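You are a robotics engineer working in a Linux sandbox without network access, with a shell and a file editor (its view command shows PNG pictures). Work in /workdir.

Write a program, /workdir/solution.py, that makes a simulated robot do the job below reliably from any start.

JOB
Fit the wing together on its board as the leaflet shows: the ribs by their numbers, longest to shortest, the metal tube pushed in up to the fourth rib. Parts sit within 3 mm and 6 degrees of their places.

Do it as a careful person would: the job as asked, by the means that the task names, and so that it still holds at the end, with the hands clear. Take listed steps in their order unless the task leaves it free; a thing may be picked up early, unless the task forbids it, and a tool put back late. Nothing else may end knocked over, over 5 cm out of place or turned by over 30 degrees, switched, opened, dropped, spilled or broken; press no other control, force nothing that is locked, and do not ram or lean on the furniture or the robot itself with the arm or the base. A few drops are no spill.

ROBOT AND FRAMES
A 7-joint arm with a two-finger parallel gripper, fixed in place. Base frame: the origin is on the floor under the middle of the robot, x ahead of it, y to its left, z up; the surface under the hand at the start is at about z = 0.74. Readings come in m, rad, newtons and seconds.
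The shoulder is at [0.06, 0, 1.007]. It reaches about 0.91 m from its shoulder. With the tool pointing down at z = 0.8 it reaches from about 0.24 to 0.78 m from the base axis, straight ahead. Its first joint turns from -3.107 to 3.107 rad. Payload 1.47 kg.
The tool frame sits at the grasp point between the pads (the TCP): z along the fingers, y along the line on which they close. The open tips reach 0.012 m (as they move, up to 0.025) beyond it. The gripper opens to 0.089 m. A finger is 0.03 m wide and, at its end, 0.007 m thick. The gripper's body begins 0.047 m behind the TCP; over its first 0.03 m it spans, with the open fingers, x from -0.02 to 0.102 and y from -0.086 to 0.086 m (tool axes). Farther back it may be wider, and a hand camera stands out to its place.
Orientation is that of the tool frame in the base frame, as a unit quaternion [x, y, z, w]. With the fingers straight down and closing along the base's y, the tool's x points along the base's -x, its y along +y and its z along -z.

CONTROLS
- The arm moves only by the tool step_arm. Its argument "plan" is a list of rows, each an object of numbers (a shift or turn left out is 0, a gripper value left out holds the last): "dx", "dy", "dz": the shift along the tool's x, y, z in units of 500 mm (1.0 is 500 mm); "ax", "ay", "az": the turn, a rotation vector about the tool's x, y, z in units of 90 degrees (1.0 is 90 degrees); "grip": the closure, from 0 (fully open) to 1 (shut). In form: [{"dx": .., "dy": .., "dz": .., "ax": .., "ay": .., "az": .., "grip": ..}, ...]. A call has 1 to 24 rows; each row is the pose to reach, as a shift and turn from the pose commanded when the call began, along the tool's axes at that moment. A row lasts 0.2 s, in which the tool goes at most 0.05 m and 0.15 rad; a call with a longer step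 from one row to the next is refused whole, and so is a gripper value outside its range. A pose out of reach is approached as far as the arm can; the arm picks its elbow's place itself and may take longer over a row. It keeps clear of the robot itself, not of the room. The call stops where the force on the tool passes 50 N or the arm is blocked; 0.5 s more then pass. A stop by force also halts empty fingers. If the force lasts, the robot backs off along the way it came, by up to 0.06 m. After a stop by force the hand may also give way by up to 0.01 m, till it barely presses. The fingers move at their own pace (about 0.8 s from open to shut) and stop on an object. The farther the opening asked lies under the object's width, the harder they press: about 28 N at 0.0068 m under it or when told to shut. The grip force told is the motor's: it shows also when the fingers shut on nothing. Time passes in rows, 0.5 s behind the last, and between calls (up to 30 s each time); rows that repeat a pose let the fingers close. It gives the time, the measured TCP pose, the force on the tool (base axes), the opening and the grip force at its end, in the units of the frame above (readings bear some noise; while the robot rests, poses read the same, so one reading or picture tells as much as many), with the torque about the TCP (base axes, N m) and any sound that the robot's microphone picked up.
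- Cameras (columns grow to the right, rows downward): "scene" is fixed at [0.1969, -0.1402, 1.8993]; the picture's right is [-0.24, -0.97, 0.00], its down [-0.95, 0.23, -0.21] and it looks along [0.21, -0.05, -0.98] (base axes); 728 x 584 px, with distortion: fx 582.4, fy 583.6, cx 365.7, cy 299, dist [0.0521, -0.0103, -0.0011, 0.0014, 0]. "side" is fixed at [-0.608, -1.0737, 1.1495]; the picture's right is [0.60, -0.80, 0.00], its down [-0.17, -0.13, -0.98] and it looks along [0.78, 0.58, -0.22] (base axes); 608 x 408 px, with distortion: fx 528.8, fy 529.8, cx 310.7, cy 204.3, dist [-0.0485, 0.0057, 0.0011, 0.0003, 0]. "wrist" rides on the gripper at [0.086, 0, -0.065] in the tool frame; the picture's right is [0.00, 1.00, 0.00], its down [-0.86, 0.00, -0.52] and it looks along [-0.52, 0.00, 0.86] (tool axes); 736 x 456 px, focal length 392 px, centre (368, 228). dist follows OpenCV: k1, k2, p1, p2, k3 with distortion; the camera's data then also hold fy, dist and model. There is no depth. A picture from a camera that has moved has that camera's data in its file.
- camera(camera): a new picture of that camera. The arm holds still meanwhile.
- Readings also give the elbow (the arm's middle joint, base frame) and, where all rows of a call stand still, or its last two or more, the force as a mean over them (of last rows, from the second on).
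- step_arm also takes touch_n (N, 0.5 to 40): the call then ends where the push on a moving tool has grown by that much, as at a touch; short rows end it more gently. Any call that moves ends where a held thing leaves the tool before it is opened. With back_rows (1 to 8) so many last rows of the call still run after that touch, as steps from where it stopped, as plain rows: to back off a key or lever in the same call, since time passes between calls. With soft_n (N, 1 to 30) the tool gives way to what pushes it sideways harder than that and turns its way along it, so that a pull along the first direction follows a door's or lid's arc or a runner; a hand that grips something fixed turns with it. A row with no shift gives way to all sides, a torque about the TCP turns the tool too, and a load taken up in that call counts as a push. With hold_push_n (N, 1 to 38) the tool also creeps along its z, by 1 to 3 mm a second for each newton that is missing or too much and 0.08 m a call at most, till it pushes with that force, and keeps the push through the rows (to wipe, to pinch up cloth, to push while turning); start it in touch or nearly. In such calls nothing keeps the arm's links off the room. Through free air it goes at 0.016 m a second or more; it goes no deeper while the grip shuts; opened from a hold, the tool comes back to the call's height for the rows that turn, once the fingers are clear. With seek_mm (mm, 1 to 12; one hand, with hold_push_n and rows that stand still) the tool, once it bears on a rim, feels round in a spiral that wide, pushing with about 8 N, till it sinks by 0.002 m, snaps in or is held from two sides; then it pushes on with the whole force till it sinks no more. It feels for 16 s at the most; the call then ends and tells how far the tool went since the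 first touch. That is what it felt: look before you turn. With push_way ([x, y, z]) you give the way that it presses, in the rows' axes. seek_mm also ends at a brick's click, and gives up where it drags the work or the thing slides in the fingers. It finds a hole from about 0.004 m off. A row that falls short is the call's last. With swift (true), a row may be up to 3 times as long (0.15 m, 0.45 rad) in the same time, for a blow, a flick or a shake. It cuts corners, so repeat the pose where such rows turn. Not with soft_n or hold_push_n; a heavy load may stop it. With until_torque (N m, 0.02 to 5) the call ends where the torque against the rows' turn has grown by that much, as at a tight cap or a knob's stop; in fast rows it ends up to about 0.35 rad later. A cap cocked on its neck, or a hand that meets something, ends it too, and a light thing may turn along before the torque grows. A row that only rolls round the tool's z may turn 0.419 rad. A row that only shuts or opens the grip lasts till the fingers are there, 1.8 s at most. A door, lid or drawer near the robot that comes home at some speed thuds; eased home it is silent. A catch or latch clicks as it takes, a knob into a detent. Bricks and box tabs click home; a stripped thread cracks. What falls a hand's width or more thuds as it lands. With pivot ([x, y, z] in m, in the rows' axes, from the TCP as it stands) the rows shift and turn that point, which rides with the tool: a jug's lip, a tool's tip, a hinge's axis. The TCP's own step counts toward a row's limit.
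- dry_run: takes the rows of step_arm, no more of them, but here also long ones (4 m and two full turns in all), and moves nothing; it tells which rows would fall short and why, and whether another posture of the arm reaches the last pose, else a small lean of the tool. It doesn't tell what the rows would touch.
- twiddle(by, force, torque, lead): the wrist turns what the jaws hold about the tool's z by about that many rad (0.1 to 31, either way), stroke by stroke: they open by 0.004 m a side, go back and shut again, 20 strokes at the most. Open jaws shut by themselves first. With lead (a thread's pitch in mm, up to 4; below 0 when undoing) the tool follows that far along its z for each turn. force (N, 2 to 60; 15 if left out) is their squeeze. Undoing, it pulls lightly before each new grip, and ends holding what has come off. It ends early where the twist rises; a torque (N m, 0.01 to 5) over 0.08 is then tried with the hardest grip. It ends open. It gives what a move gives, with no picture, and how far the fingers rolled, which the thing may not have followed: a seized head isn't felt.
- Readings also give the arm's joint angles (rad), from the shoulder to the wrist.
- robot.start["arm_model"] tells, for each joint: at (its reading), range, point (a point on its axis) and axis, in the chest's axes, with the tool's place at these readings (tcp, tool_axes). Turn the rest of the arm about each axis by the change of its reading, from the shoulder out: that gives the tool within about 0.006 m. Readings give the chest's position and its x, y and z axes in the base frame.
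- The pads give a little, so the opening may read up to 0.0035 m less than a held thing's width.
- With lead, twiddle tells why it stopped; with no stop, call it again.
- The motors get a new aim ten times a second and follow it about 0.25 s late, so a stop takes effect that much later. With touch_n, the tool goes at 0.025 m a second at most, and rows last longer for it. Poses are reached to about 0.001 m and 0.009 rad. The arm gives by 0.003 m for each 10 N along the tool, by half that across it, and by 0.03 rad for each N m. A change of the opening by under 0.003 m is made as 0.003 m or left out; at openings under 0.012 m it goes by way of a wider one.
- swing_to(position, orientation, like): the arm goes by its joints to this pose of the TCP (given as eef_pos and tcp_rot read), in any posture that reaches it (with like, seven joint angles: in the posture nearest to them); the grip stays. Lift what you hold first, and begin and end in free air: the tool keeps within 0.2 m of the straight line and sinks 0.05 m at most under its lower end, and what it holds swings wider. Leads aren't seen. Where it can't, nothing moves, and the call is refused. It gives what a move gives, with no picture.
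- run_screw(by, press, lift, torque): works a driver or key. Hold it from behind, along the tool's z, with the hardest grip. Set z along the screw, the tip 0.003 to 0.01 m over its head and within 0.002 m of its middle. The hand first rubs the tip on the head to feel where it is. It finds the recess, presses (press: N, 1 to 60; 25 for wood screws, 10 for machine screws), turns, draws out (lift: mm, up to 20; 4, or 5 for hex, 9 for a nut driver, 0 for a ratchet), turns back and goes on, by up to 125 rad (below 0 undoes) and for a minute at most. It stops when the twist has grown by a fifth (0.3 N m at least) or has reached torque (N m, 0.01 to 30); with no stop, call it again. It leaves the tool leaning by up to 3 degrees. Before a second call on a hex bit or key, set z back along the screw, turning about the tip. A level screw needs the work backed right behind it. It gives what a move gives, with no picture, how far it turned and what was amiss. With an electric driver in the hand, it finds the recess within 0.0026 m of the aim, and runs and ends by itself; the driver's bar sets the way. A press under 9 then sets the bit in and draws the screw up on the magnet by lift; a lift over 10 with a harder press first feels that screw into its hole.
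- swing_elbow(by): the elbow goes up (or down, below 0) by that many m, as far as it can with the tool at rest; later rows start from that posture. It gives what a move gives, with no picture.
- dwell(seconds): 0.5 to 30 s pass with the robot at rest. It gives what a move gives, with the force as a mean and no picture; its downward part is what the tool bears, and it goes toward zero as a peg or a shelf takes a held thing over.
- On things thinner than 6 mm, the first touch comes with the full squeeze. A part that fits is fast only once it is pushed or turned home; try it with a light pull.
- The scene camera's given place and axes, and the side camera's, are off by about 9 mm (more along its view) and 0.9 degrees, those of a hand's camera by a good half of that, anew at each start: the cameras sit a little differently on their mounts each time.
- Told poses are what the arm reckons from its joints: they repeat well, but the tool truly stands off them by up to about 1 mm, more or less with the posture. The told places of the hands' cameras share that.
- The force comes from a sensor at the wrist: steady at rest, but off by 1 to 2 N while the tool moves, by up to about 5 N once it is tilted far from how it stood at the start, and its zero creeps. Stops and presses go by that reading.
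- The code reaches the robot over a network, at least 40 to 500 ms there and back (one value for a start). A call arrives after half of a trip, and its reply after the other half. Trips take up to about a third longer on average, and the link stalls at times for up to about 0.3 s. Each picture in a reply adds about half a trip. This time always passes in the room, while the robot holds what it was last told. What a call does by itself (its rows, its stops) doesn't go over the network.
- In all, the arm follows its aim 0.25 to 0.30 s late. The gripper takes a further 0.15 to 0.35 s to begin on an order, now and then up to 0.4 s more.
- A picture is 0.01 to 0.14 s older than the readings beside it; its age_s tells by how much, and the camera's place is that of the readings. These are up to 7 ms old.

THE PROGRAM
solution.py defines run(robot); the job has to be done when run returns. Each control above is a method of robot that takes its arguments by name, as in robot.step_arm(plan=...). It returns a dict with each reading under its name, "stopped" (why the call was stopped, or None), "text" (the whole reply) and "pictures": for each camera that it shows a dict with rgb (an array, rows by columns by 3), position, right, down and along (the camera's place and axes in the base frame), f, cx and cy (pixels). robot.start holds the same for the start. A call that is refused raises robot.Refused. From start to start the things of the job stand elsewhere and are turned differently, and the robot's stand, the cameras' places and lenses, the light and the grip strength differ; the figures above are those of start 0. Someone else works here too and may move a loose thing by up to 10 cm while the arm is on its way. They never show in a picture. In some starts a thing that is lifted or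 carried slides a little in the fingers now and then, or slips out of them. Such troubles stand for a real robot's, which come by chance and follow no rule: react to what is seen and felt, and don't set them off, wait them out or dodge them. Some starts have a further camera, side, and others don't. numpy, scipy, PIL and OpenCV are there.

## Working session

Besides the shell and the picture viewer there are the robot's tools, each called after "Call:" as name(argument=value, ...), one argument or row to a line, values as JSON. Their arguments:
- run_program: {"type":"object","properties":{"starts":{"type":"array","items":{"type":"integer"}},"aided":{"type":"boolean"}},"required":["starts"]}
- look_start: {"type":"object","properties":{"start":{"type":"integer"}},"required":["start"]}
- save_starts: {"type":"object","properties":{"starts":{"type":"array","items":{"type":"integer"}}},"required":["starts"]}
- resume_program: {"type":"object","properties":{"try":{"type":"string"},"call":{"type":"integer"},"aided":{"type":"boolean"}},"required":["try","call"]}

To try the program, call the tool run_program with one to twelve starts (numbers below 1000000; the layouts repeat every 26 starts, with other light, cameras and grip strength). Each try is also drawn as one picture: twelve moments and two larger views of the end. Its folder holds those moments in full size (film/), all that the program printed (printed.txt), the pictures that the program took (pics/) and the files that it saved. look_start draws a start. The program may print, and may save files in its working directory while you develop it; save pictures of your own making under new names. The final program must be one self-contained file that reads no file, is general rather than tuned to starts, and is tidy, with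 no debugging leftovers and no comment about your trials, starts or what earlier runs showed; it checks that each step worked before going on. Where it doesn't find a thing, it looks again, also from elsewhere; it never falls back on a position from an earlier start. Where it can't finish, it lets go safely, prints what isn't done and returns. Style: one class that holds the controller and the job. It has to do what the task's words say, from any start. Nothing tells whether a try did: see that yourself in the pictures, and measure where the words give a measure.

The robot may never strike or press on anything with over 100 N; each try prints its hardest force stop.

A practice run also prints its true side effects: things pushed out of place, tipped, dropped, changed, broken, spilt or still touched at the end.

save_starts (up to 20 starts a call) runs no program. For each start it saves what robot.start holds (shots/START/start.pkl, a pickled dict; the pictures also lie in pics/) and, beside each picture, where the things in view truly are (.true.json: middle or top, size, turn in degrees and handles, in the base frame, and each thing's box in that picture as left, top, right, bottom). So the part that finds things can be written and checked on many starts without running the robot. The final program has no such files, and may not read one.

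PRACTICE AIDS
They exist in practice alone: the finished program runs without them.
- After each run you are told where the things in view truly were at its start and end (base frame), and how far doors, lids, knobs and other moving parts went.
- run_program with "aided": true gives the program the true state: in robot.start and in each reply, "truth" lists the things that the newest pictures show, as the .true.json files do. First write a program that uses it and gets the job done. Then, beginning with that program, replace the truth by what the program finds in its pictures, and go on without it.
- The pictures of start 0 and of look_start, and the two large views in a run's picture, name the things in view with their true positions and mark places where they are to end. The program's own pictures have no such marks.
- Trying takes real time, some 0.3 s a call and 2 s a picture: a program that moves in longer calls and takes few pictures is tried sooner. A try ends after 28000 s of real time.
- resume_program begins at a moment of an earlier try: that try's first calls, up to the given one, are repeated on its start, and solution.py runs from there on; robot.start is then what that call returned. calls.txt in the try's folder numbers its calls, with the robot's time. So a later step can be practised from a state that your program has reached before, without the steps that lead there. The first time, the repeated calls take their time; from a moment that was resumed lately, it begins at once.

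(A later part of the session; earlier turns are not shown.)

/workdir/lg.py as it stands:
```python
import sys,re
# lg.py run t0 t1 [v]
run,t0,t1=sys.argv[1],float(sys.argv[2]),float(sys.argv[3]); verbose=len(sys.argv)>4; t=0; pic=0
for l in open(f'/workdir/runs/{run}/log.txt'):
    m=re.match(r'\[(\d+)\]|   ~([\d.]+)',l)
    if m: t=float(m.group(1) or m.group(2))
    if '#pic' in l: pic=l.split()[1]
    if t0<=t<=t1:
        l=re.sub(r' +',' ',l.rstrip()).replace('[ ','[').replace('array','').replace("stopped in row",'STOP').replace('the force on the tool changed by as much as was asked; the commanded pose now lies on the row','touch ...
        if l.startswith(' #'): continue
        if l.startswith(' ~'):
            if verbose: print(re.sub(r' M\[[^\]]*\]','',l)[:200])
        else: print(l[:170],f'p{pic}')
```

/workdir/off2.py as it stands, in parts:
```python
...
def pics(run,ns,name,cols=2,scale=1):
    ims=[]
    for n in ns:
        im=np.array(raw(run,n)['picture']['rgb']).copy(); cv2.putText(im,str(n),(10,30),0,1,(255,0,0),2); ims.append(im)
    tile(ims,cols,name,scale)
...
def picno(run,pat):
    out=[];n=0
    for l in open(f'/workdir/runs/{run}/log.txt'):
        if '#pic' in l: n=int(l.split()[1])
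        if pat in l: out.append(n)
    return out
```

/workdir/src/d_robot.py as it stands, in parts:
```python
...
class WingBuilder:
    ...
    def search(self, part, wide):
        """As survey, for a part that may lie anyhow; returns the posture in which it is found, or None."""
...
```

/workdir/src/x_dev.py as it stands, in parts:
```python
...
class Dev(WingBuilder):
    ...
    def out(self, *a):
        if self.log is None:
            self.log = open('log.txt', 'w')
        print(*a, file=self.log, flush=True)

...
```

```bash
cd /workdir && python lg.py 025_start30 640 800 v | cut -c1-200 | head -80; python lg.py 025_start33 400 545 v | cut -c1-210
```

```text
 ~640.9 at [115.8 610.7 1069.8] h85 e[0.5 0.3 -0.2 1.6 -4.3 0.3] F[0.4, -0.3, -0.2] o88.9 g0.0 swing
 ~641.7 at [115.8 610.7 1069.8] h85 e[0.4 0.4 -0.2 1.6 -4.3 0.3] F[0.3, -0.3, -0.2] o88.9 g0.0
[643] guesses [] p76
 ~644.7 at [98.5 444.5 1069.8] h85 e[-0.8 -0.5 0.5 -2.5 0.2 5.5] F[0.4, -0.3, -0.4] o88.9 g0.1
 ~646.1 at [98.5 444.5 1069.8] h85 e[-0.1 -0.1 0.3 1. 0.2 3.5] F[0.4, -0.4, -0.3] o88.9 g0.0 swing
 ~647.0 at [98.5 444.5 1069.8] h85 e[0.2 0.2 -0. -0.3 1.6 3.2] F[0.5, -0.5, -0.4] o88.9 g0.1
[648] guesses [] p77
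 ~650.7 at [419.8 350.7 1069.8] h44 e[0.5 0.1 -0.4 2.7 0.9 5. ] F[0.2, 0.0, 0.1] o88.9 g0.1
 ~651.6 at [419.8 350.7 1069.8] h44 e[-0.1 0.1 -0.2 0.2 4. 1.6] F[0.4, -0.3, -0.2] o88.9 g0.0 swing
 ~652.5 at [419.8 350.7 1069.8] h44 e[-0.2 -0. -0.1 0.2 4. 1.6] F[0.3, -0.2, -0.2] o88.9 g0.0
[654] guesses [] p78
 ~657.3 at [78.2 796.3 1059.5] h89 e[-0.9 -1.3 0.9 5.8 -1.5 -1.2] F[-0.1, -0.3, -0.9] o88.9 g0.0
 ~658.9 at [78.2 796.3 1059.5] h89 e[-0. 0.1 -0.4 -1.5 -1.5 2.2] F[0.4, -0.6, -0.5] o88.9 g0.0 swing
 ~659.7 at [78.2 796.3 1059.5] h89 e[-0.1 -0.2 -0.1 -0.5 -1.5 -0.5] F[0.3, -0.5, -0.5] o88.9 g0.1
[661] guesses [] p79
 ~663.2 at [-80. 593.7 1069.8] h103 e[-0.3 -0.2 -0.3 -5.5 1.4 -1.1] F[0.2, -0.5, -0.2] o88.9 g0.0
 ~664.1 at [-80. 593.7 1069.8] h103 e[-0.3 0.1 0.3 -3.6 -0.3 -1.8] F[0.4, -0.5, -0.4] o88.9 g0.1 swing
 ~664.9 at [-80. 593.7 1069.8] h103 e[-0.3 0.1 0.3 -3.6 -0.3 -1.8] F[0.4, -0.6, -0.4] o88.9 g0.0
[666] guesses [] p80
 ~668.9 at [292.2 702.1 1059.5] h72 e[0.4 -0.5 0.4 4.7 -4.8 -2. ] F[0.1, -0.5, 0.1] o88.9 g0.0
 ~670.5 at [292.2 702.1 1059.5] h72 e[-0.9 0.2 0.4 1.8 1.7 0.4] F[0.4, -0.5, -0.4] o88.9 g0.0 swing
 ~671.2 at [292.2 702.1 1059.5] h72 e[-0.6 0. 0.1 4.4 1.3 1.4] F[0.5, -0.6, -0.3] o88.9 g0.2
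[672] guesses [] p81
 ~677.0 at [681.1 47.1 1069.8] h4 e[0.3 0.5 -0.5 -0.4 -3.9 0.9] F[0.3, -0.1, 0.1] o88.9 g0.0
 ~678.0 at [681.1 47.1 1069.8] h4 e[-0.2 0.2 -0.3 -2.4 -2. 0.3] F[0.4, -0.3, 0.0] o88.9 g0.1 swing
 ~678.8 at [681.1 47.1 1069.8] h4 e[-0.2 0.2 -0.3 -2.4 -2. 0.3] F[0.5, -0.2, 0.0] o88.9 g0.0
[680] guesses [] p82
 ~682.4 at [514.9 29.7 1069.8] h4 e[0.2 -0.5 0.2 -2.2 1.9 2.3] F[0.3, -0.3, 0.0] o88.9 g0.1
 ~683.7 at [514.9 29.7 1069.8] h4 e[0.9 0. -0. 0.2 1.9 0.9] F[0.2, -0.1, 0.0] o88.9 g0.0 swing
 ~684.5 at [514.9 29.7 1069.8] h4 e[0.9 -0.1 -0.2 -2.2 1.9 2.3] F[0.3, -0.2, 0.0] o88.9 g0.1
[686] guesses [] p83
 ~688.0 at [292.5 223.5 1069.8] h44 e[-0. -0.3 0.6 -3.4 -3. -0.9] F[0.2, -0.2, -0.2] o88.9 g0.0
 ~690.2 at [292.5 223.5 1069.8] h44 e[-0.5 0.1 0.2 2.2 -2.5 2.6] F[0.3, -0.3, -0.2] o88.9 g0.1 swing
 ~691.0 at [292.5 223.5 1069.8] h44 e[-0.5 0.1 0.2 2.2 -2.5 2.6] F[0.3, -0.4, -0.2] o88.9 g0.0
[692] guesses [] p84
 ~696.5 at [824.4 -2.4 1059.5] h-0 e[0.3 0.1 -0.5 5.1 -2.1 0.8] F[0.3, -0.4, -0.2] o88.9 g0.1
 ~698.6 at [824.4 -2.4 1059.5] h-0 e[0.1 -0.5 -0.1 1.4 0.4 -0.5] F[0.3, -0.1, 0.3] o88.9 g0.0 swing
 ~699.4 at [824.4 -2.4 1059.5] h-0 e[0.2 0.1 0.4 1.4 0.4 -0.5] F[0.3, -0.4, 0.0] o88.9 g0.1
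[700] guesses [] p85
[700] TROUBLE tip block it is nowhere to be seen p85
 ~701.7 at [824.4 -2.4 1059.5] h-0 e[0.1 0.1 0.5 1.4 0.4 -0.5] F[0.2, -0.3, 0.0] o88.9 g0.1
 ~703.1 at [824.4 -2.4 1104.5] h-0 e[-0.3 -0. 0.8 1.4 -2.1 -0.5] F[0.5, -0.2, -0.3] o88.9 g0.1
[703] ===== tip block p85
 ~704.3 at [784.3 -2.3 1069.9] h-0 e[-0.2 -0.3 0. -1.4 -0. 0.6] F[0.3, -0.2, -0.1] o88.9 g0.1
 ~705.1 at [784.3 -2.3 1069.9] h-0 e[-0.4 -0.1 -0.1 -1.4 -0. 0.6] F[0.5, -0.2, -0.1] o88.9 g0.1 swing
 ~705.9 at [784.3 -2.3 1069.9] h-0 e[-0.4 -0.1 0. -1.4 -0. 0.6] F[0.4, -0.2, -0.1] o88.9 g0.1
[707] guesses [] p86
 ~712.4 at [115.8 610.7 1069.8] h85 e[0.1 -0.3 0.2 -3.4 -0.9 -2.5] F[0.3, -0.5, -0.3] o88.9 g0.0
 ~714.1 at [115.8 610.7 1069.8] h85 e[0.2 -0.5 -0.1 3.8 -2.9 -2. ] F[0.2, -0.6, -0.3] o88.9 g0.1 swing
 ~714.9 at [115.8 610.7 1069.8] h85 e[0. -0.4 0.3 2.3 -4.2 -2.4] F[0.2, -0.6, -0.3] o88.9 g0.1
[716] guesses [] p87
 ~718.0 at [98.5 444.5 1069.8] h85 e[-0.5 -0.1 -0.4 -0.8 3. 0.1] F[0.2, -0.6, -0.2] o88.9 g0.1
 ~719.4 at [98.5 444.5 1069.8] h85 e[-0.2 -0.1 0.4 0.5 1.6 0.5] F[0.2, -0.5, -0.6] o88.9 g0.0 swing
 ~720.2 at [98.5 444.5 1069.8] h85 e[-0. 0. 0.1 1.9 2.9 0.8] F[0.2, -0.4, -0.4] o88.9 g0.0
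[721] guesses [] p88
 ~724.6 at [419.8 350.7 1069.8] h44 e[0.3 -0.6 -0.7 5.6 -1.2 -2.7] F[0.2, -0.5, 0.0] o88.9 g0.1
 ~726.4 at [419.8 350.7 1069.8] h44 e[-0.3 -0.6 -0. 5.6 -1.2 -2.7] F[0.2, -0.5, -0.1] o88.9 g0.1 swing
 ~727.2 at [419.8 350.7 1069.8] h44 e[-0.3 -0.7 -0.1 5.6 -1.2 -2.7] F[0.3, -0.5, -0.1] o88.9 g0.0
[728] guesses [] p89
 ~732.0 at [78.2 796.3 1059.5] h89 e[-0.8 -0.9 0.6 1.1 -4.2 3.1] F[0.0, -0.4, -0.3] o88.9 g0.1
 ~733.6 at [78.2 796.3 1059.5] h89 e[0.1 -0. 0.3 -1. -1. 0.8] F[0.2, -0.3, -0.2] o88.9 g0.0 swing
 ~734.4 at [78.2 796.3 1059.5] h89 e[-0.1 -0.1 0.6 -1. -1. 0.8] F[0.2, -0.5, -0.4] o88.9 g0.1
[735] guesses [] p90
 ~738.4 at [-80. 593.7 1069.8] h103 e[0.4 0.6 0.1 -0. 2. 0.4] F[0.2, -0.6, -0.3] o88.9 g0.1
 ~740.1 at [-80. 593.7 1069.8] h103 e[0.4 0.5 0.1 -0. 2. 0.4] F[0.3, -0.6, -0.4] o88.9 g0.0 swing
 ~741.1 at [-80. 593.7 1069.8] h103 e[0.4 0.6 0.1 -0. 2. 0.4] F[0.2, -0.6, -0.3] o88.9 g0.0
[742] guesses [] p91
 ~745.2 at [292.2 702.1 1059.5] h72 e[0.7 -0.9 -0.2 3.6 -1.9 2.3] F[-0.2, -0.5, 0.0] o88.9 g0.0
 ~746.8 at [292.2 702.1 1059.5] h72 e[-0.2 -0.8 -0.2 2.1 -4.4 -2.9] F[0.2, -0.5, -0.5] o88.9 g0.0 swing
 ~747.6 at [292.2 702.1 1059.5] h72 e[-0.1 -0.3 0.1 2.1 -4.4 -2.9] F[0.3, -0.5, -0.3] o88.9 g0.0
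[749] guesses [] p92
 ~753.1 at [681.1 47.1 1069.8] h4 e[0. 0.1 -0.3 0.6 -2. -3. ] F[0.1, -0.1, 0.1] o88.9 g0.0
 ~754.1 at [681.1 47.1 1069.8] h4 e[0.4 -0.3 0.3 -1.3 -2.1 -3.6] F[0.2, -0.2, 0.0] o88.9 g0.1 swing
 ~754.9 at [681.1 47.1 1069.8] h4 e[0.3 -0.3 0.3 -1.3 -2.1 -3.6] F[0.2, -0.3, -0.1] o88.9 g0.1
[756] guesses [] p93
 ~757.8 at [514.9 29.7 1069.8] h4 e[-0.9 -0.4 0.7 -0.7 4.3 -3.6] F[0.0, -0.1, -0.3] o88.9 g0.1
 ~759.1 at [514.9 29.7 1069.8] h4 e[-0. 0.1 -0.6 -1.1 -0.1 -1.6] F[0.1, -0.2, -0.2] o88.9 g0.1 swing
 ~760.0 at [514.9 29.7 1069.8] h4 e[-0.1 -0. -0.5 -1.1 1.8 -1.6] F[0.1, -0.2, -0.1] o88.9 g0.0
[761] guesses [] p94
 ~763.5 at [292.5 223.5 1069.8] h44 e[-0.1 -0.9 0.1 -5.3 2.8 -2.2] F[0.0, -0.1, -0.2] o88.9 g0.1
 ~400.0 at [63.7 687.2 840.9] h51 e[-0.2 -0.1 -1.4 1.8 0.9 4. ] F[-0.7, -0.3, 0.1] o13.7 g0.2
[401] hover [0.3 0. 0.2 -0. 0. -1.1] 88 p50
 ~402.5 at [62.2 685.4 803.8] h51 e[-0.2 0.7 0.2 -1.8 -0.9 2.9] F[-0.6, -0.4, -0.9] o13.7 g0.1
 ~405.6 at [62.2 685.4 775.8] h51 e[0.2 -0.4 -0. 1.8 0.9 2.9] F[-0.9, -0.3, -0.1] o13.7 g0.2 {5}
 ~407.1 at [62.2 685.4 775.8] h51 e[0.2 -0.3 0.1 1.8 0.9 2.9] F[-0.6, -0.4, 0.0] o4.0 g25.8
 ~408.6 at [62.2 685.4 805.8] h51 e[0.1 0.6 0.3 -0.9 1.8 2.9] F[-0.5, -0.3, -0.2] o4.0 g25.6
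 ~412.3 at [286.3 386.9 815. ] h45 e[-0.4 0.5 0. 0. -0.9 -2.8] F[-0.9, -0.2, -0.1] o4.0 g25.8
[413] board [-0.01 -0.11 0.15 -0.15 0.2 -1.33] 190 p51
[413] in hand [0.03 0.04 -0. 0. -0. 1.84] 86 p51
 ~414.5 at [286.3 386.9 808.2] h45 e[-0.2 0.3 -0.4 -0.2 -0.7 2.9] F[-0.5, -0.3, -0.2] o4.0 g25.7
 ~417.8 at [286.3 386.9 788.2] h45 e[0.3 -0.3 -6.7 0.4 8.2 2.9] F[-0.9, -0.5, 0.4] o4.0 g25.9 {5} STOP 13: touch's line, as far along as the tool got
[418] lowered [0.3 -0.3 -3.7 0.4 8.2 2.9] p51
 ~419.6 at [286.3 386.9 794.9] h45 e[0.6 -0.2 0. 1.6 0.1 2.9] F[-0.8, -0.3, -0.1] o11.9 g0.0
 ~421.1 at [286.3 386.9 839.9] h45 e[-0.3 0.2 -0.8 0.9 1.9 2.9] F[-0.6, -0.3, -0.1] o11.9 g0.1
 ~422.9 at [335.5 337.1 865. ] h45 e[-0.3 0.1 -0.3 -2. -1.2 0.8] F[-0.5, -0.3, -0.3] o88.9 g0.1
 ~424.1 at [335.5 337.1 865. ] h45 e[-0.3 0.1 -0.3 -2. -1.2 0.8] F[-0.7, -0.3, -0.2] o88.9 g0.1 swing
 ~425.0 at [335.5 337.1 849.9] h45 e[0.3 -0.1 -0.3 -2. -1.2 0.8] F[-0.7, -0.3, -0.1] o88.9 g0.2
[426] board [-0.02 0.08 0.14 -0.18 0.04 0.22] 290 p52
[426] inspected rib 3 [0. -0. 0.7 -0. 7.6 0.3] 83 1.3 p52
[426] ===== rib 4 p52
[426] grip 0.0 [1. 0. 31.6] ypr[0. 0. 180.] [207.2 575.5 775.6] ypr[50.7 -0. -180. ] 4.0 p52
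 ~428.8 at [204.5 572.2 865. ] h51 e[0.1 -0.5 0. 0.9 -1.8 1.1] F[-0.9, 0.0, 0.1] o13.7 g0.1
 ~429.7 at [204.5 572.2 865. ] h51 e[0.1 -0.1 -0.1 1.8 0.9 1.1] F[-0.9, -0.2, -0.1] o13.7 g0.0 swing
 ~430.6 at [204.5 572.2 840.1] h51 e[0.2 0.1 -0.8 1.8 0.9 1.1] F[-0.9, 0.0, 0.2] o13.7 g0.1
[432] hover [0. -0. 0.3 -0. 0. -1.1] 57 p53
 ~433.0 at [207.3 575.5 803.8] h51 e[0. 0.4 0. 0.9 -1.8 -0. ] F[-0.6, -0.1, -0.1] o13.7 g0.0
 ~435.3 at [207.3 575.5 775.8] h51 e[-0.4 -0.1 0. 0.9 -1.8 -0. ] F[-0.8, -0.4, 0.0] o13.7 g0.1 {5}
 ~436.8 at [207.3 575.5 775.8] h51 e[0.5 0.2 0.2 0.9 -1.8 -0. ] F[-0.6, -0.4, 0.0] o4.0 g25.6
 ~438.3 at [207.3 575.5 805.8] h51 e[-0.7 0. -0.2 0.9 -1.8 -0. ] F[-0.8, -0.3, -0.5] o4.0 g25.9
 ~439.9 at [323.6 361.9 814.9] h45 e[39.4 -135. -11.7 1.8 2.6 -57.3] F[-0.4, -0.2, -0.2] o0.0 g22.6 STOP 5: the held thing left the tool; the commanded pose is now the measured one
[440] TROUBLE rib 4 it slipped out of the fingers p53
 ~441.3 at [255.9 485.2 826.5] h48 e[0.1 0.1 0.1 -1.8 -0.8 -0. ] F[-0.6, -0.2, 0.0] o11.9 g0.2
 ~442.8 at [255.9 485.2 871.5] h48 e[-0.5 0.2 0.2 -1. -2.6 0. ] F[-0.9, 0.0, -0.3] o11.9 g0.1
[443] ===== rib 4 p53
 ~444.6 at [240.9 448.1 1069.9] h68 e[-0.2 -0.3 -0.2 1. -1.9 2.1] F[-1.1, -0.6, 0.2] o88.6 g0.2
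 ~446.1 at [240.9 448.1 1069.9] h68 e[0.2 -0.1 0. 0.7 -2.4 3.2] F[-0.8, -0.3, -0.2] o88.6 g0.1 swing
 ~447.0 at [240.9 448.1 1069.9] h68 e[0.1 -0.3 0.2 -1.7 -1.4 1.4] F[-0.9, -0.2, -0.1] o88.6 g0.0
[448] guesses [(1.91, ([225., 540.]))] p54
 ~453.0 at [210.4 552. 865. ] h141 e[-0.7 0. -0. 1.9 3.8 -3.1] F[-0.6, 0.1, -0.5] o88.6 g0.0
 ~454.8 at [210.4 552. 865. ] h141 e[0.4 0.1 -0.5 -2.5 -3.1 1.6] F[-0.6, -0.3, -0.4] o88.6 g0.1 swing
 ~455.9 at [210.4 552. 852.6] h141 e[0. -0. 0. -1.8 -1.2 1.6] F[-0.6, -0.2, -0.3] o88.6 g0.0
 ~460.5 at [213.1 502. 905.9] h73 e[0. 0.1 -0.2 -4.9 2. -2.9] F[-0.2, -0.4, -0.2] o88.6 g0.1
 ~461.4 at [213.1 502. 905.9] h73 e[-0.3 -0.1 0.1 -0.3 0.1 -4.5] F[-0.3, -0.2, -0.2] o88.6 g0.1 swing
 ~462.3 at [213.1 502. 905.9] h73 e[-0.3 -0.1 0.1 -0.3 0.1 -4.5] F[-0.4, -0.4, -0.1] o88.6 g0.1
[463] identified rib 4 0 [224.1 541.5 740.5] ypr[49.8 0.1 -0. ] 0.65 p56
[463] grip 4.37 [1. 0. 31.6] ypr[0. 0. 180.] [224.7 542.2 772. ] ypr[49.8 0. 180. ] 4.0 p56
 ~466.7 at [221.9 538.9 865. ] h50 e[-0.1 -0.4 0.2 0.8 -1.8 -1. ] F[-0.5, -0.3, -0.3] o14.0 g0.1
 ~467.6 at [221.9 538.9 865. ] h50 e[-0.3 -0.3 0.2 0.8 -1.8 -1.8] F[-0.4, -0.3, -0.4] o14.0 g0.0 swing
 ~469.3 at [221.9 538.9 836.5] h50 e[-0.1 -0.4 -0.9 0.8 -1.8 -1.8] F[-0.3, -0.4, 0.1] o14.0 g0.0
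[470] hover [0.2 -0. -0.6 0. -0. -0.9] 175 p57
 ~471.7 at [224.9 542.4 799.4] h50 e[0.1 -0.4 0.1 1.7 -3.6 -2.7] F[-0.2, -0.4, -0.6] o14.0 g0.0
 ~473.7 at [224.9 542.4 771.4] h50 e[0.7 -1.1 -11.9 0.8 -1.8 -1.8] F[-0.3, -0.4, 0.7] o14.0 g0.0 {5} STOP 7: touch's line, as far along as the tool got
[474] TROUBLE rib 4 the fingers did not get round it p57
 ~475.0 at [224.9 542.4 783.3] h50 e[0.3 -0.7 -1.1 0.8 -1.8 -2.7] F[-1.2, 0.0, 3.1] o22.0 g0.1
 ~476.5 at [224.9 542.4 828.3] h50 e[-0.1 0.1 0.6 0.8 -1.8 -1.8] F[-0.4, -0.4, -0.3] o22.0 g0.0
[476] ===== rib 4 p57
 ~478.2 at [224.9 542.4 835. ] h50 e[-0.2 -0.4 1.8 0.8 -1.8 -1.8] F[-0.6, -0.3, -0.3] o22.0 g0.1
 ~480.6 at [213.2 504.1 1069.9] h73 e[-1. 0.3 0.7 -2.7 -2.8 1.6] F[-0.4, -0.3, -0.3] o88.9 g0.1
 ~482.1 at [213.2 504.1 1069.9] h73 e[-0.1 -0.3 0.1 -5.4 2. -2.1] F[-0.3, -0.1, -0.4] o88.9 g0.1 swing
 ~483.0 at [213.2 504.1 1069.9] h73 e[-0.4 -0.1 0.4 -5.4 2. -2.1] F[-0.3, -0.1, -0.2] o88.9 g0.0
[484] guesses [(1.93, ([224., 542.]))] p58
 ~488.8 at [210.2 554. 865. ] h140 e[0.3 0.6 -0.6 -0.4 -0. -3.3] F[-0.2, -0.1, -0.4] o88.9 g0.1
 ~490.3 at [210.2 554. 865. ] h140 e[0.1 0.3 -0.1 1.1 -2.6 1.1] F[-0.5, -0.3, -0.4] o88.9 g0.1 swing
 ~491.2 at [210.2 554. 852.6] h140 e[0.2 -0.2 -0.9 1.1 -2.6 1.1] F[-0.4, -0.3, -0.1] o88.9 g0.1
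 ~495.9 at [212.8 503.7 905.9] h73 e[-0.1 0. -0. 4.3 -0.7 -1.6] F[0.0, -0.1, -0.2] o88.9 g0.0
 ~496.8 at [212.8 503.7 905.9] h73 e[0.1 0.1 0.2 5.8 -2.5 -2.9] F[-0.4, -0.1, -0.2] o88.9 g0.0 swing
 ~497.7 at [212.8 503.7 905.9] h73 e[0.1 0.1 0.1 5.8 -2.5 -2.9] F[-0.4, -0.1, -0.4] o88.9 g0.1
[499] identified rib 4 0 [224. 541.4 740.3] ypr[49.9 0. -0. ] 0.74 p60
[499] grip 6.42 [-17.8 0. 33.7] ypr[0. -28.6 180. ] [212.6 527.8 774. ] ypr[49.9 -28.6 180. ] 4.0 p60
 ~501.6 at [199.9 512.8 865. ] h50 e[-0. -0.2 -0.1 3.6 3.5 3.7] F[-0.1, -0.6, -0.2] o13.7 g0.1
 ~503.2 at [199.9 512.8 865. ] h50 e[-0.4 0.5 0.1 -2. -3.7 3.2] F[-0.4, -0.2, -0.2] o13.7 g0.1 swing
 ~504.1 at [199.9 512.8 826. ] h50 e[0.7 -0.2 0.2 0.6 -4.7 3.8] F[-0.3, 0.1, -0.2] o13.7 g0.1
[505] hover [0.3 -0.2 -0.1 0. -0. -0.5] 184 p61
 ~506.4 at [212.9 527.8 801.9] h50 e[-0.3 -0.2 0.4 2.4 -1.9 1. ] F[-0.3, -0.3, 0.0] o13.7 g0.1
 ~508.7 at [212.9 527.8 773.9] h50 e[1.1 -1.6 -2.8 1.6 -0.1 0.8] F[-1.5, 2.4, 0.0] o13.3 g0.1 {5} STOP 7: touch's line, as far along as the tool got
[509] TROUBLE rib 4 the fingers did not get round it p61
 ~510.0 at [212.9 527.8 776.9] h50 e[-0.8 -2.2 -0.4 4.2 -1.1 1.5] F[-3.3, 2.4, -0.1] o20.9 g0.0
 ~511.5 at [212.9 527.8 821.9] h50 e[-0.5 -0.1 0.4 2.4 -1.9 1. ] F[-0.3, -0.2, -0.3] o21.2 g0.0
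[512] ===== rib 4 p61
 ~512.5 at [212.9 527.8 835. ] h50 e[-0.7 -0.2 -0. 2.4 -1.9 1. ] F[-0.3, -0.3, -0.6] o21.2 g0.0
 ~515.2 at [201.8 489.4 1069.9] h74 e[0.1 0.6 0.9 -2.2 -0.3 -1.3] F[-0.6, 0.0, -0.1] o88.9 g0.0
 ~517.0 at [201.8 489.4 1069.9] h74 e[-0.1 0. -0.5 -0.7 0.9 -0.9] F[-0.5, -0.2, -0.3] o88.9 g0.1 swing
 ~517.8 at [201.8 489.4 1069.9] h74 e[-0.2 0. -0.4 -2.2 -0.3 -1.3] F[-0.4, -0.3, -0.3] o88.9 g0.1
[519] guesses [(1.94, ([225., 541.]))] p62
 ~523.9 at [210.7 552.9 865. ] h141 e[0. 0. 0.2 3.3 1.2 1.3] F[-0.4, -0.2, -0.6] o88.9 g0.2
 ~525.2 at [210.7 552.9 865. ] h141 e[0.1 0. -0.2 -3. 1.3 1.6] F[-0.7, -0.5, -0.6] o88.9 g0.0 swing
 ~526.1 at [210.7 552.9 852.6] h141 e[-0.6 0.3 -0. -3. 1.3 1.6] F[-0.5, -0.1, -0.4] o88.9 g0.1
 ~530.7 at [213.4 502.9 905.9] h73 e[-0.1 0.5 -0. 0.5 1.2 -1.3] F[-0.3, 0.0, -0.5] o88.9 g0.0
 ~531.7 at [213.4 502.9 905.9] h73 e[0. 0.4 -0.1 1.9 0.1 -2.2] F[-0.4, -0.1, -0.3] o88.9 g0.0 swing
 ~532.5 at [213.4 502.9 905.9] h73 e[-0.1 0.4 -0. 1.9 0.1 -2.2] F[-0.4, -0.1, -0.4] o88.9 g0.1
[534] identified rib 4 0 [224.3 541.5 739.8] ypr[49.9 -0.1 0. ] 0.75 p64
[534] grip 6.96 [1. 0. 31.6] ypr[0. 0. 180.] [224.9 542.2 771.4] ypr[49.9 0. 180. ] 4.0 p64
 ~536.8 at [222.1 538.9 865. ] h50 e[0.1 -0.3 -0.7 -2.7 1. -0.8] F[-0.3, 0.1, -0.2] o13.7 g0.0
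 ~537.8 at [222.1 538.9 865. ] h50 e[-0.3 -0.2 -0.5 -2.7 1. -3.5] F[-0.2, 0.0, -0.2] o13.7 g0.0 swing
 ~538.8 at [222.1 538.9 835.9] h50 e[0.1 0.4 -0.3 -2.7 1. -3.5] F[-0.4, 0.3, -0.3] o13.7 g0.1
[540] hover [0.1 -0.1 0. -0. 0. -0.5] 187 p65
 ~541.9 at [225. 542.2 799.4] h50 e[-0.1 0.1 -1.3 -2.7 1. -4. ] F[-0.4, 0.0, -0.3] o13.7 g0.0
 ~544.2 at [225. 542.2 771.4] h50 e[0.1 0.5 -5.8 -5.3 1.9 -4. ] F[-0.6, -0.6, 0.3] o13.7 g0.3 {5} STOP 7: touch's line, as far along as the tool got
[544] TROUBLE rib 4 the fingers did not get round it p65
```

```bash
cd /workdir && grep -v '^   ' runs/025_start30/log.txt | grep -n -A14 '===== tip block' | head -40 | cut -c1-200; python -c "
from off2 import *
print(picno('025_start30','inspected tip'))
pics('025_start33',[54,55,56,57,61,65],'a',3,0.8)
"
```

```text
128:[549] ===== tip block
129-[555] guesses [(1.67, array([ 23., 762.]))]
130-[558] swing refused it found no way there; nothing moved
131-[560] measured tip block 0 [ 18.6 762.7 739.7] ypr[-117.3   -0.     0. ] 0.98 True
132-[560] grip 3.12 [ 7.3  0.  39. ] ypr[  0.   17.2 180. ] [ 15.3 756.2 778.7] ypr[-117.3   17.2 -180. ] 30.0
133-[571] hover [ 0.2  0.1  0.1 -0.  -0.   0.5] 201
134-[585] board [ 0.54 -0.22  0.17  0.12 -0.16  1.71] 135
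135-[585] in hand [-0.59  0.01  0.    0.   -0.   -1.59] 140
136-[588] lowered [ -3.3  -0.  -13.1   4.2  -2.8   2.6]
137-[591] lowered [ -3.3   0.2 -13.3   2.4  -3.6   2.9]
138-[594] lowered [ -3.2   0.  -13.2   4.3   1.7   0.8]
139-[596] lowered [ -4.3   0.3 -13.1   3.2  -0.9   0.9]
140-[599] lowered [ -2.7   0.1 -12.7   2.4   1.    1. ]
141-[602] lowered [ -3.6   0.7 -14.8   3.5   3.6   0.9]
142-[609] pressed 14.8
--
146:[618] ===== tip block
147-[623] guesses [(1.67, array([542., 221.]))]
148-[634] identified tip block 0 [541.5 221.5 720. ] ypr[42.9 -0.  -0. ] 0.21
149-[643] guesses []
150-[648] guesses []
151-[654] guesses []
152-[661] guesses []
153-[666] guesses []
154-[672] guesses []
155-[680] guesses []
156-[686] guesses []
157-[692] guesses []
158-[700] guesses []
159-[700] TROUBLE tip block it is nowhere to be seen
160:[703] ===== tip block
161-[707] guesses []
162-[716] guesses []
163-[721] guesses []
164-[728] guesses []
165-[735] guesses []
166-[742] guesses []
167-[749] guesses []
168-[756] guesses []
169-[761] guesses []
[72]
```

View /workdir/v/a.png

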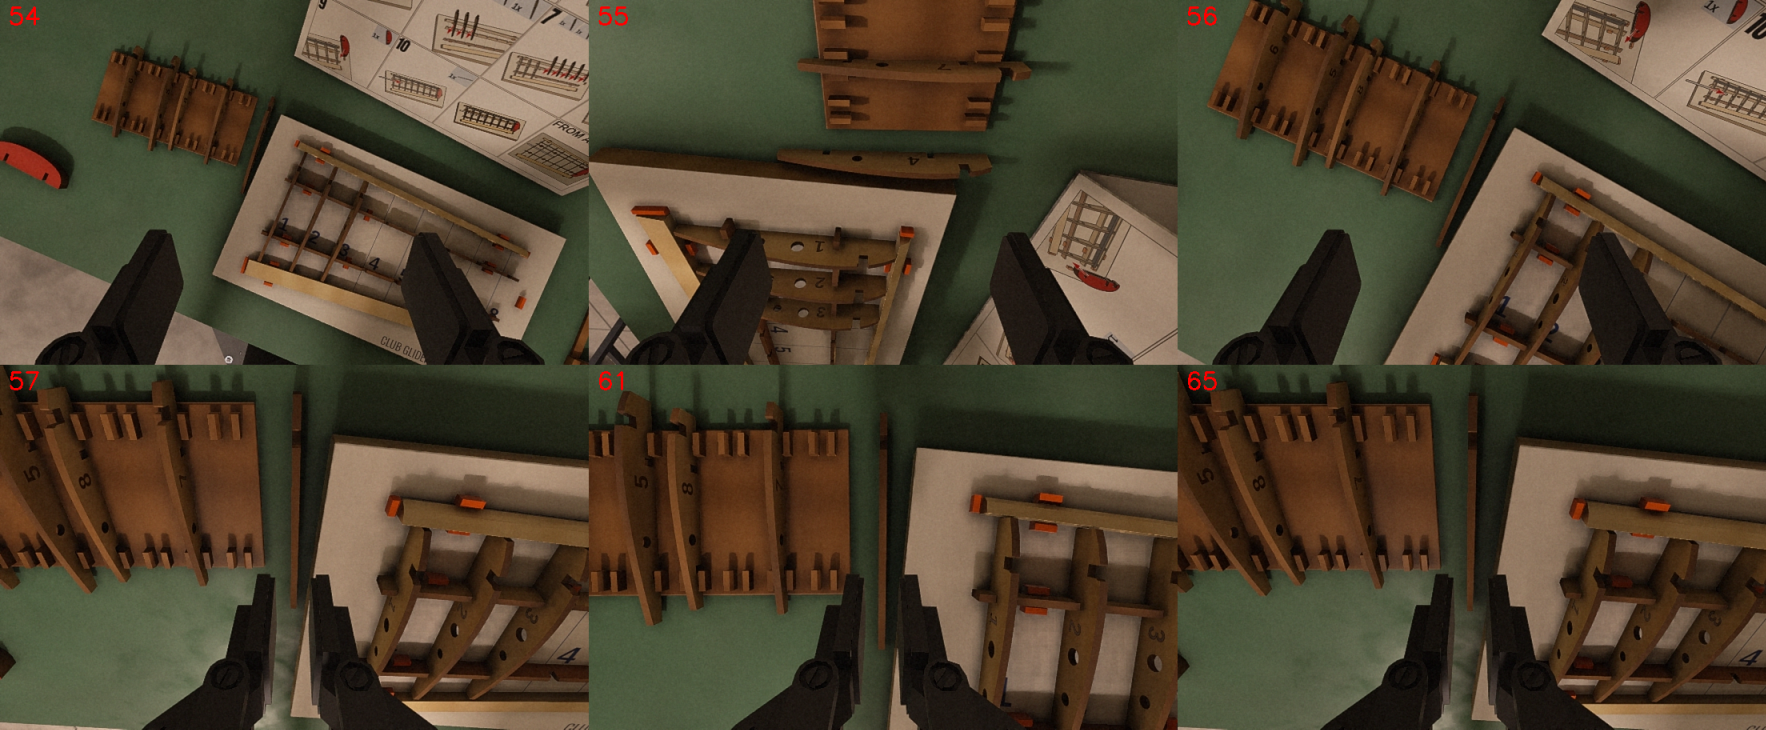

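```bash
cd /workdir && python lg.py 025_start30 560 620 v | cut -c1-210; python -c "
from off2 import *
pics('025_start30',[70,71,72,74],'a',2,1.2)
"; grep -i 'tip\|board' runs/025_start30/*.txt | grep -v log.txt | grep -v nowhere | head
```

```text
[560] measured tip block 0 [18.6 762.7 739.7] ypr[-117.3 -0. 0. ] 0.98 True p69
[560] grip 3.12 [7.3 0. 39. ] ypr[0. 17.2 180. ] [15.3 756.2 778.7] ypr[-117.3 17.2 -180. ] 30.0 p69
 ~566.1 at [-89. 642.4 865.5] h-124 e[-0. -0.4 0.4 0.7 -2.3 -0.9] F[0.4, 0.0, -0.3] o39.5 g0.1
 ~567.7 at [7. 740.1 865. ] h-117 e[-0.1 0.7 -0.3 -1.2 5.3 1.6] F[0.3, -0.2, -0.4] o39.5 g0.0
 ~569.1 at [7. 740.1 865. ] h-117 e[0.1 -0.3 0.3 0.4 1.8 -1.4] F[0.4, -0.3, -0.4] o39.5 g0.1 swing
 ~570.0 at [7. 740.1 825.5] h-117 e[0.8 -0.5 0.9 2.9 5.8 -0.7] F[0.7, -0.5, -0.6] o39.5 g0.1
[571] hover [0.2 0.1 0.1 -0. -0. 0.5] 201 p70
 ~572.4 at [15.3 755.9 806.8] h-117 e[0.3 -0.1 0.3 2.3 2.8 -1.1] F[0.4, -0.2, -0.6] o39.5 g0.1
 ~574.6 at [15.3 755.9 778.8] h-117 e[-0.1 -0.3 -0.3 0.6 1.8 -0.9] F[0.2, -0.1, -0.1] o39.5 g0.0 {5}
 ~576.0 at [15.3 755.9 778.8] h-117 e[-0.1 -0.3 -0.3 0.6 1.8 -0.9] F[0.4, -0.2, -0.1] o29.7 g27.7
 ~577.5 at [15.3 755.9 808.8] h-117 e[0.4 -0. 0.4 2.3 2.8 -1.1] F[0.4, 0.0, -0.5] o29.7 g27.6
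 ~583.0 at [497.2 275.5 834.3] h61 e[0.1 0.5 -0. 1.6 1.7 -4. ] F[0.3, 0.1, -0.5] o29.7 g27.4
 ~584.4 at [539.1 233.8 823.2] h45 e[-0.4 0.3 0. 1.3 -3.4 -0.2] F[0.3, -0.1, -0.6] o29.7 g28.4
[585] board [0.54 -0.22 0.17 0.12 -0.16 1.71] 135 p71
[585] in hand [-0.59 0.01 0. 0. -0. -1.59] 140 p71
 ~586.4 at [539.9 233.9 816.4] h45 e[0. -0.4 -0.2 4.2 -2.8 2.6] F[0.3, -0.2, -0.6] o29.7 g27.9
 ~588.3 at [539.9 233.9 796.4] h45 e[-4.2 -0. -16. 4.2 -2.8 2.6] F[0.1, -0.3, 0.5] o29.7 g27.7 {5} STOP 6: touch's line, as far along as the tool got
[588] lowered [-3.3 -0. -13.1 4.2 -2.8 2.6] p71
 ~589.2 at [540.8 234.7 816.4] h45 e[0.1 0.1 0.1 0.6 -4.3 3.2] F[0.3, 0.2, -0.8] o29.7 g27.7
 ~591.0 at [540.8 234.7 796.4] h45 e[-4.2 0.2 -16.2 2.4 -3.6 2.9] F[0.0, -0.3, 0.3] o29.7 g27.3 {5} STOP 6: touch's line, as far along as the tool got
[591] lowered [-3.3 0.2 -13.3 2.4 -3.6 2.9] p71
 ~592.0 at [539.1 233. 816.4] h45 e[0.1 -0.3 0.2 1.6 -1.7 3. ] F[0.2, -0.2, -0.7] o29.7 g27.9
 ~593.8 at [539.1 233. 796.4] h45 e[-4.1 0. -16.1 4.3 1.7 0.8] F[0.3, 0.2, 0.2] o29.7 g28.6 {5} STOP 6: touch's line, as far along as the tool got
[594] lowered [-3.2 0. -13.2 4.3 1.7 0.8] p71
 ~594.8 at [541.8 235.7 816.4] h45 e[-0.5 0.7 0.7 4. -2.7 0.8] F[-0.6, -1.1, -0.5] o29.7 g28.0
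 ~596.3 at [541.8 235.7 796.4] h45 e[-5.2 0.3 -16. 3.2 -0.9 0.9] F[-0.8, -0.9, -0.1] o29.7 g27.6 {5} STOP 4: touch's line, as far along as the tool got
[596] lowered [-4.3 0.3 -13.1 3.2 -0.9 0.9] p71
 ~597.3 at [538.1 232. 816.4] h45 e[0.6 -0.1 0.5 2.4 1. 1. ] F[0.3, 0.1, -0.7] o29.7 g28.1
 ~599.1 at [538.1 232. 796.4] h45 e[-3.5 0.1 -15.5 2.4 1. 1. ] F[0.4, 0.1, -0.6] o29.7 g27.9 {5} STOP 6: touch's line, as far along as the tool got
[599] lowered [-2.7 0.1 -12.7 2.4 1. 1. ] p71
 ~600.1 at [539.9 233.9 816.4] h45 e[0.2 -0.1 0.3 2.4 1. 1. ] F[0.2, 0.0, -0.6] o29.7 g27.4
 ~601.7 at [539.9 233.9 796.4] h45 e[-4.5 0.7 -17.6 3.5 3.6 0.9] F[0.0, -0.2, 0.7] o29.7 g27.8 {5} STOP 5: touch's line, as far along as the tool got
[602] lowered [-3.6 0.7 -14.8 3.5 3.6 0.9] p71
 ~603.1 at [539.9 233.9 814.6] h45 e[0.1 -0.5 -0.2 3.5 3.6 0.9] F[0.4, -0.1, -0.6] o37.4 g0.0
 ~604.5 at [539.9 233.9 859.6] h45 e[0.4 0.4 0.6 3.5 3.6 0.9] F[0.2, 0.1, -0.5] o37.4 g0.1
 ~605.7 at [541.8 232.2 830.2] h45 e[0.4 0.3 0.4 4.5 -0.3 -1.6] F[0.4, 0.1, -0.1] o0.0 g22.5
 ~606.5 at [541.8 232.2 830.2] h45 e[0.2 0.5 0.6 4.5 -0.3 1. ] F[0.3, 0.1, -0.3] o0.0 g22.5
 ~607.3 at [541.8 232.2 815.2] h45 e[0.3 0.1 -0.5 3.7 1.5 1. ] F[0.3, -0.3, 1.5] o0.0 g22.5
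 ~609.1 at [541.8 232.2 797.2] h45 e[1.1 1.3 -17.8 1.1 2.6 1. ] F[0.7, -0.2, 1.0] o0.0 g22.2 {8} STOP 6: touch's line, as far along as the tool got
[609] pressed 14.8 p71
 ~610.2 at [541.8 232.2 845.2] h45 e[-0.3 0.1 -0.1 1.8 0.8 1. ] F[0.3, 0.0, -0.3] o0.0 g23.1
 ~612.3 at [497.9 211.2 865. ] h26 e[0.3 -0. -0.1 4.2 -2.3 -3.7] F[0.1, 0.2, 0.4] o88.9 g0.1
 ~614.0 at [497.9 211.2 865. ] h26 e[-0.1 -0.3 0.6 -0.1 -3. -2.8] F[0.5, -0.3, -0.3] o88.9 g0.1 swing
 ~614.8 at [497.9 211.2 859.8] h26 e[-0.6 -0.2 -0.2 2.3 -2.7 -4.2] F[0.5, 0.2, -0.1] o88.9 g0.1
[616] board [0.21 -0.02 0.21 -0.02 -0.17 0.58] 226 p72
[616] inspected tip block [-3.2 -1.4 -0.1 0. -0. -17.9] 6 4.0 p72
[616] TROUBLE tip block it does not sit in its place p72
 ~616.9 at [497.9 211.2 859.8] h26 e[-0. 0.2 -0. 2.3 -2.7 -4.2] F[0.4, -0.1, -0.1] o88.9 g0.1
 ~618.3 at [497.9 211.2 904.8] h26 e[0.3 -0.4 -0.5 -0.5 -1.1 -2.9] F[0.5, -0.2, -0.3] o88.9 g0.0
[618] ===== tip block p72
 ~619.7 at [461.9 193.8 1069.9] h26 e[-0.6 -0. -0.1 -0.9 0.8 -3.1] F[0.9, 0.0, 0.0] o88.9 g0.1
runs/025_start30/printed.txt:tip block: it does not sit in its place
```

View /workdir/v/a.png

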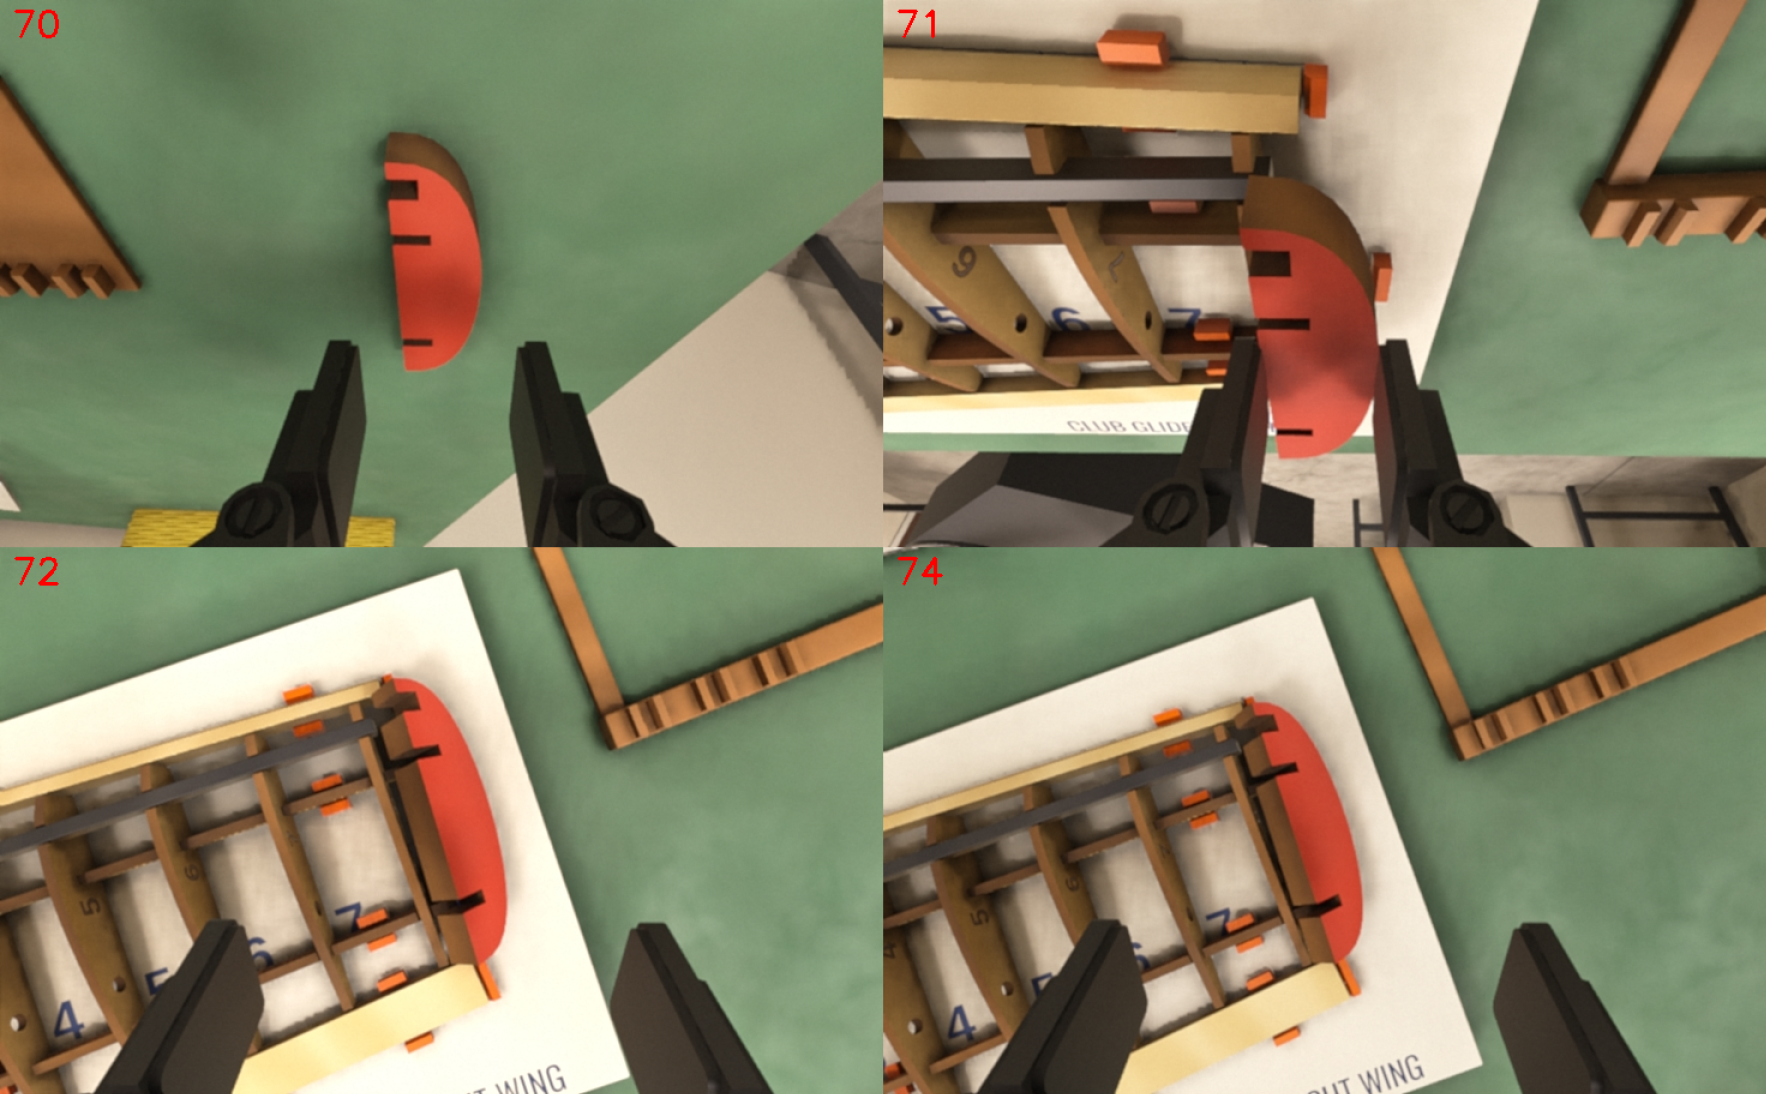

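```bash
cd /workdir && cat > t29.py <<'EOF'
import glob,re,os
for r in sorted(glob.glob('runs/0*_start*')):
    if r[5:8] not in ('012','017','020','025'): continue
    on=False; out=[]
    for l in open(r+'/log.txt'):
        if '=====' in l: on='tip block' in l
        if not on or l.startswith('   '): continue
        l=re.sub(r' +',' ',l.strip()).replace('[ ','[')
        if ' grip ' in l: out.append('| lean '+' '.join(re.search(r'ypr\[([^\]]*)\]',l).group(1).split()[:2]))
        if 'in hand' in l: out.append('H'+l.split('in hand')[1].replace(' 0. ',' ').replace(' -0. ',' '))
        if 'lowered' in l: out.append('L'+l.split('lowered [')[1].split()[2])
        if 'pressed' in l: out.append('P'+l.split()[-1])
        if 'inspected tip' in l: out.append('I'+' '.join(l.split('inspected tip block')[1].split()[:2]+l.split()[-2:]))
    if out: print(r[5:],' '.join(out)[:210])
EOF
python t29.py
```

```text
012_start1 | lean 0. 0. H [0.09 0.06 -0. -0.63] 146 L-10.1 P0.6 I[0.2 -0.1 0.7 0.98
012_start13 | lean 0. 0. H [-0.52 -0.02 0. 1.9 ] 112 L-9.7 P-0.2 I[0.1 0. 0.2 0.96
012_start4 | lean 0. 17.2 H [0.16 -0.07 -0. -3.14] 147 L-8.4 P-0.6 I[0.4 -0.6 1.9 0.98
012_start6 | lean 0. 8.6 H [0.39 -0.03 -0. ] 139 L-9.3 P0.4 I[0.2 0.9 1.1 0.97
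012_start9 | lean 0. 0.
017_start14 | lean 0. 0. H [-0.11 0.13 0. 1.28] 145 L-13.9 L-14. L-13.4 L-13.8 L-13.3 L-13.6 L-13.5 L-13.1 P0.1 I[0.4 0.6 156 1.4
017_start15 | lean 180. 0. H [0.13 -0.12 -0. -2.01] 137 L-14.3 L-14.3 L-13.7 L-14. L-13.8 L-13.8 L-13.5 L-9.9 P0.0 I[-0.3 0.5 149 0.6
017_start17 | lean 0. 0. H [0.42 0.02 -0. -0.83] 134 L-8.6 P-0.3 I[0. -0.4 150 0.6
017_start18 | lean 0. 0. H [-0.22 -0.25 0. -0.76] 141 L-10.1 P0.8 I[0.2 -0.6 178 1.4
017_start19 | lean 0. 0. H [-0.19 -0.16 0. 1.18] 150 L-9.4 P-0.1 I[0.1 -0.7 146 0.8
017_start20 | lean 0. 0. H [0.11 -0. -0. -3.6 ] 140 L-10. P0.3 I[0.7 0.3 142 0.8
017_start21 | lean 180. 0. H [-0.14 0.05 -0. 1.68] 130 L-9.3 P-0.6 I[0.8 -0.4 143 1.1
017_start23 | lean 0. 0. H [-1.5 0.01 -0. ] 78 L-14.5 L-9.6 P0.3 I[0.7 -0.6 166 1.5
017_start24 | lean 0. 0. | lean 0. 0. H [0.42 0.08 -0. -0.04] 119 L-12. P0.2 I[0.6 0.1 130 0.8
017_start51 | lean 0. 0. H [0.11 0.08 -0. -2.9 ] 129 L-9.5 P0.1 I[0.8 -0. 138 0.8
020_start26 | lean 180. 0. H [0.05 0. -0.89] 134 L-13.5 L-13.9 L-13.6 L-13.6 L-13.8 L-9.9 P0.0 I[0.3 0. 141 0.7
020_start27 | lean 0. 0. H [0.02 -0.13 0. -1.39] 126 L-9.7 P0.3 I[0.5 -0.3 151 1.4
020_start28 | lean 0. 0. H [0.44 -0.13 -0. 0.4 ] 155 L-9.8 P0.6 I[-0.2 -0.1 151 0.8
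020_start29 | lean 180. 0. H [-0.15 0.11 -0. -0.5 ] 143 L-9.7 P0.3 I[0.2 -0.5 168 0.9
020_start44 | lean 0. 0. H [-0.15 -0. -0.42] 146 L-10.7 P0.9 I[0.2 0.6 157 0.8
020_start58 | lean 0. 8.6 H [0.4 -0.01 -0. -0.43] 145 L-8.9 P0.0 I[-0. 0.1 153 0.4
020_start59 | lean 0. 0. | lean 0. 0. | lean 0. -9.7 H [0.25 -0.24 -0. 1.64] 148 L-5.4 P-0.0 I[-0. -0.4 149 0.8
020_start74 | lean 0. 0. H [-0.22 -0.11 -0. -0.67] 144 L-9.1 P-0.7 I[-0.4 0.6 145 0.7
020_start75 | lean 0. 0. H [-1.36 -0.1 -0. 0.61] 73 L-9.4 P-0.2 I[0. 0.5 145 0.6
020_start76 | lean 0. 0. H [0.32 -0.28 0. 2.5 ] 124 L-9.8 P0.4 I[0.1 0.5 158 0.7
025_start30 | lean 0. 17.2 H [-0.59 0.01 0. -1.59] 140 L-13.1 L-13.3 L-13.2 L-13.1 L-12.7 L-14.8 P14.8 I[-3.2 -1.4 6 4.0
025_start31 | lean 0. 0. H [0.37 0.08 -0. -0.3 ] 134 L-9.3 P-0.6 I[0.3 0. 141 0.6
025_start34 | lean 180. 0. H [-0.03 -0.12 0. -0.53] 127 L-9. P0.2 I[-0.5 0.1 159 0.6
025_start35 | lean 0. 0. H [0.15 -0.13 -0. -2.11] 135 L-10.3 P0.3 I[0.1 -0.4 136 0.4
025_start36 | lean 0. 0. H [-0.17 -0.04 0. 0.48] 129 L-9.3 P0.2 I[0.5 0.6 149 0.9
025_start37 | lean 0. 0. H [0.39 -0.11 -0. -0.29] 137 L-9.4 P0.5 I[0.5 -0. 156 0.9
025_start38 | lean 0. 0. H [0.11 -0.02 -0. -0.71] 140 L-9.3 P0.1 I[-0.3 -0.3 142 0.5
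025_start39 | lean 0. 0. H [0.18 -0.02 -0. -2.49] 142 L-10. P0.9 I[0.5 -0.3 158 1.0
025_start57 | lean 0. 0. H [-0.25 -0.15 -0. -0.47] 115 L-9.3 P-0.1 I[0.7 0.3 121 1.0
025_start62 | lean 0. 0. H [0.22 -0.08 0. -0.08] 147 L-9.9 P0.1 I[0.6 -0.6 167 1.2
```

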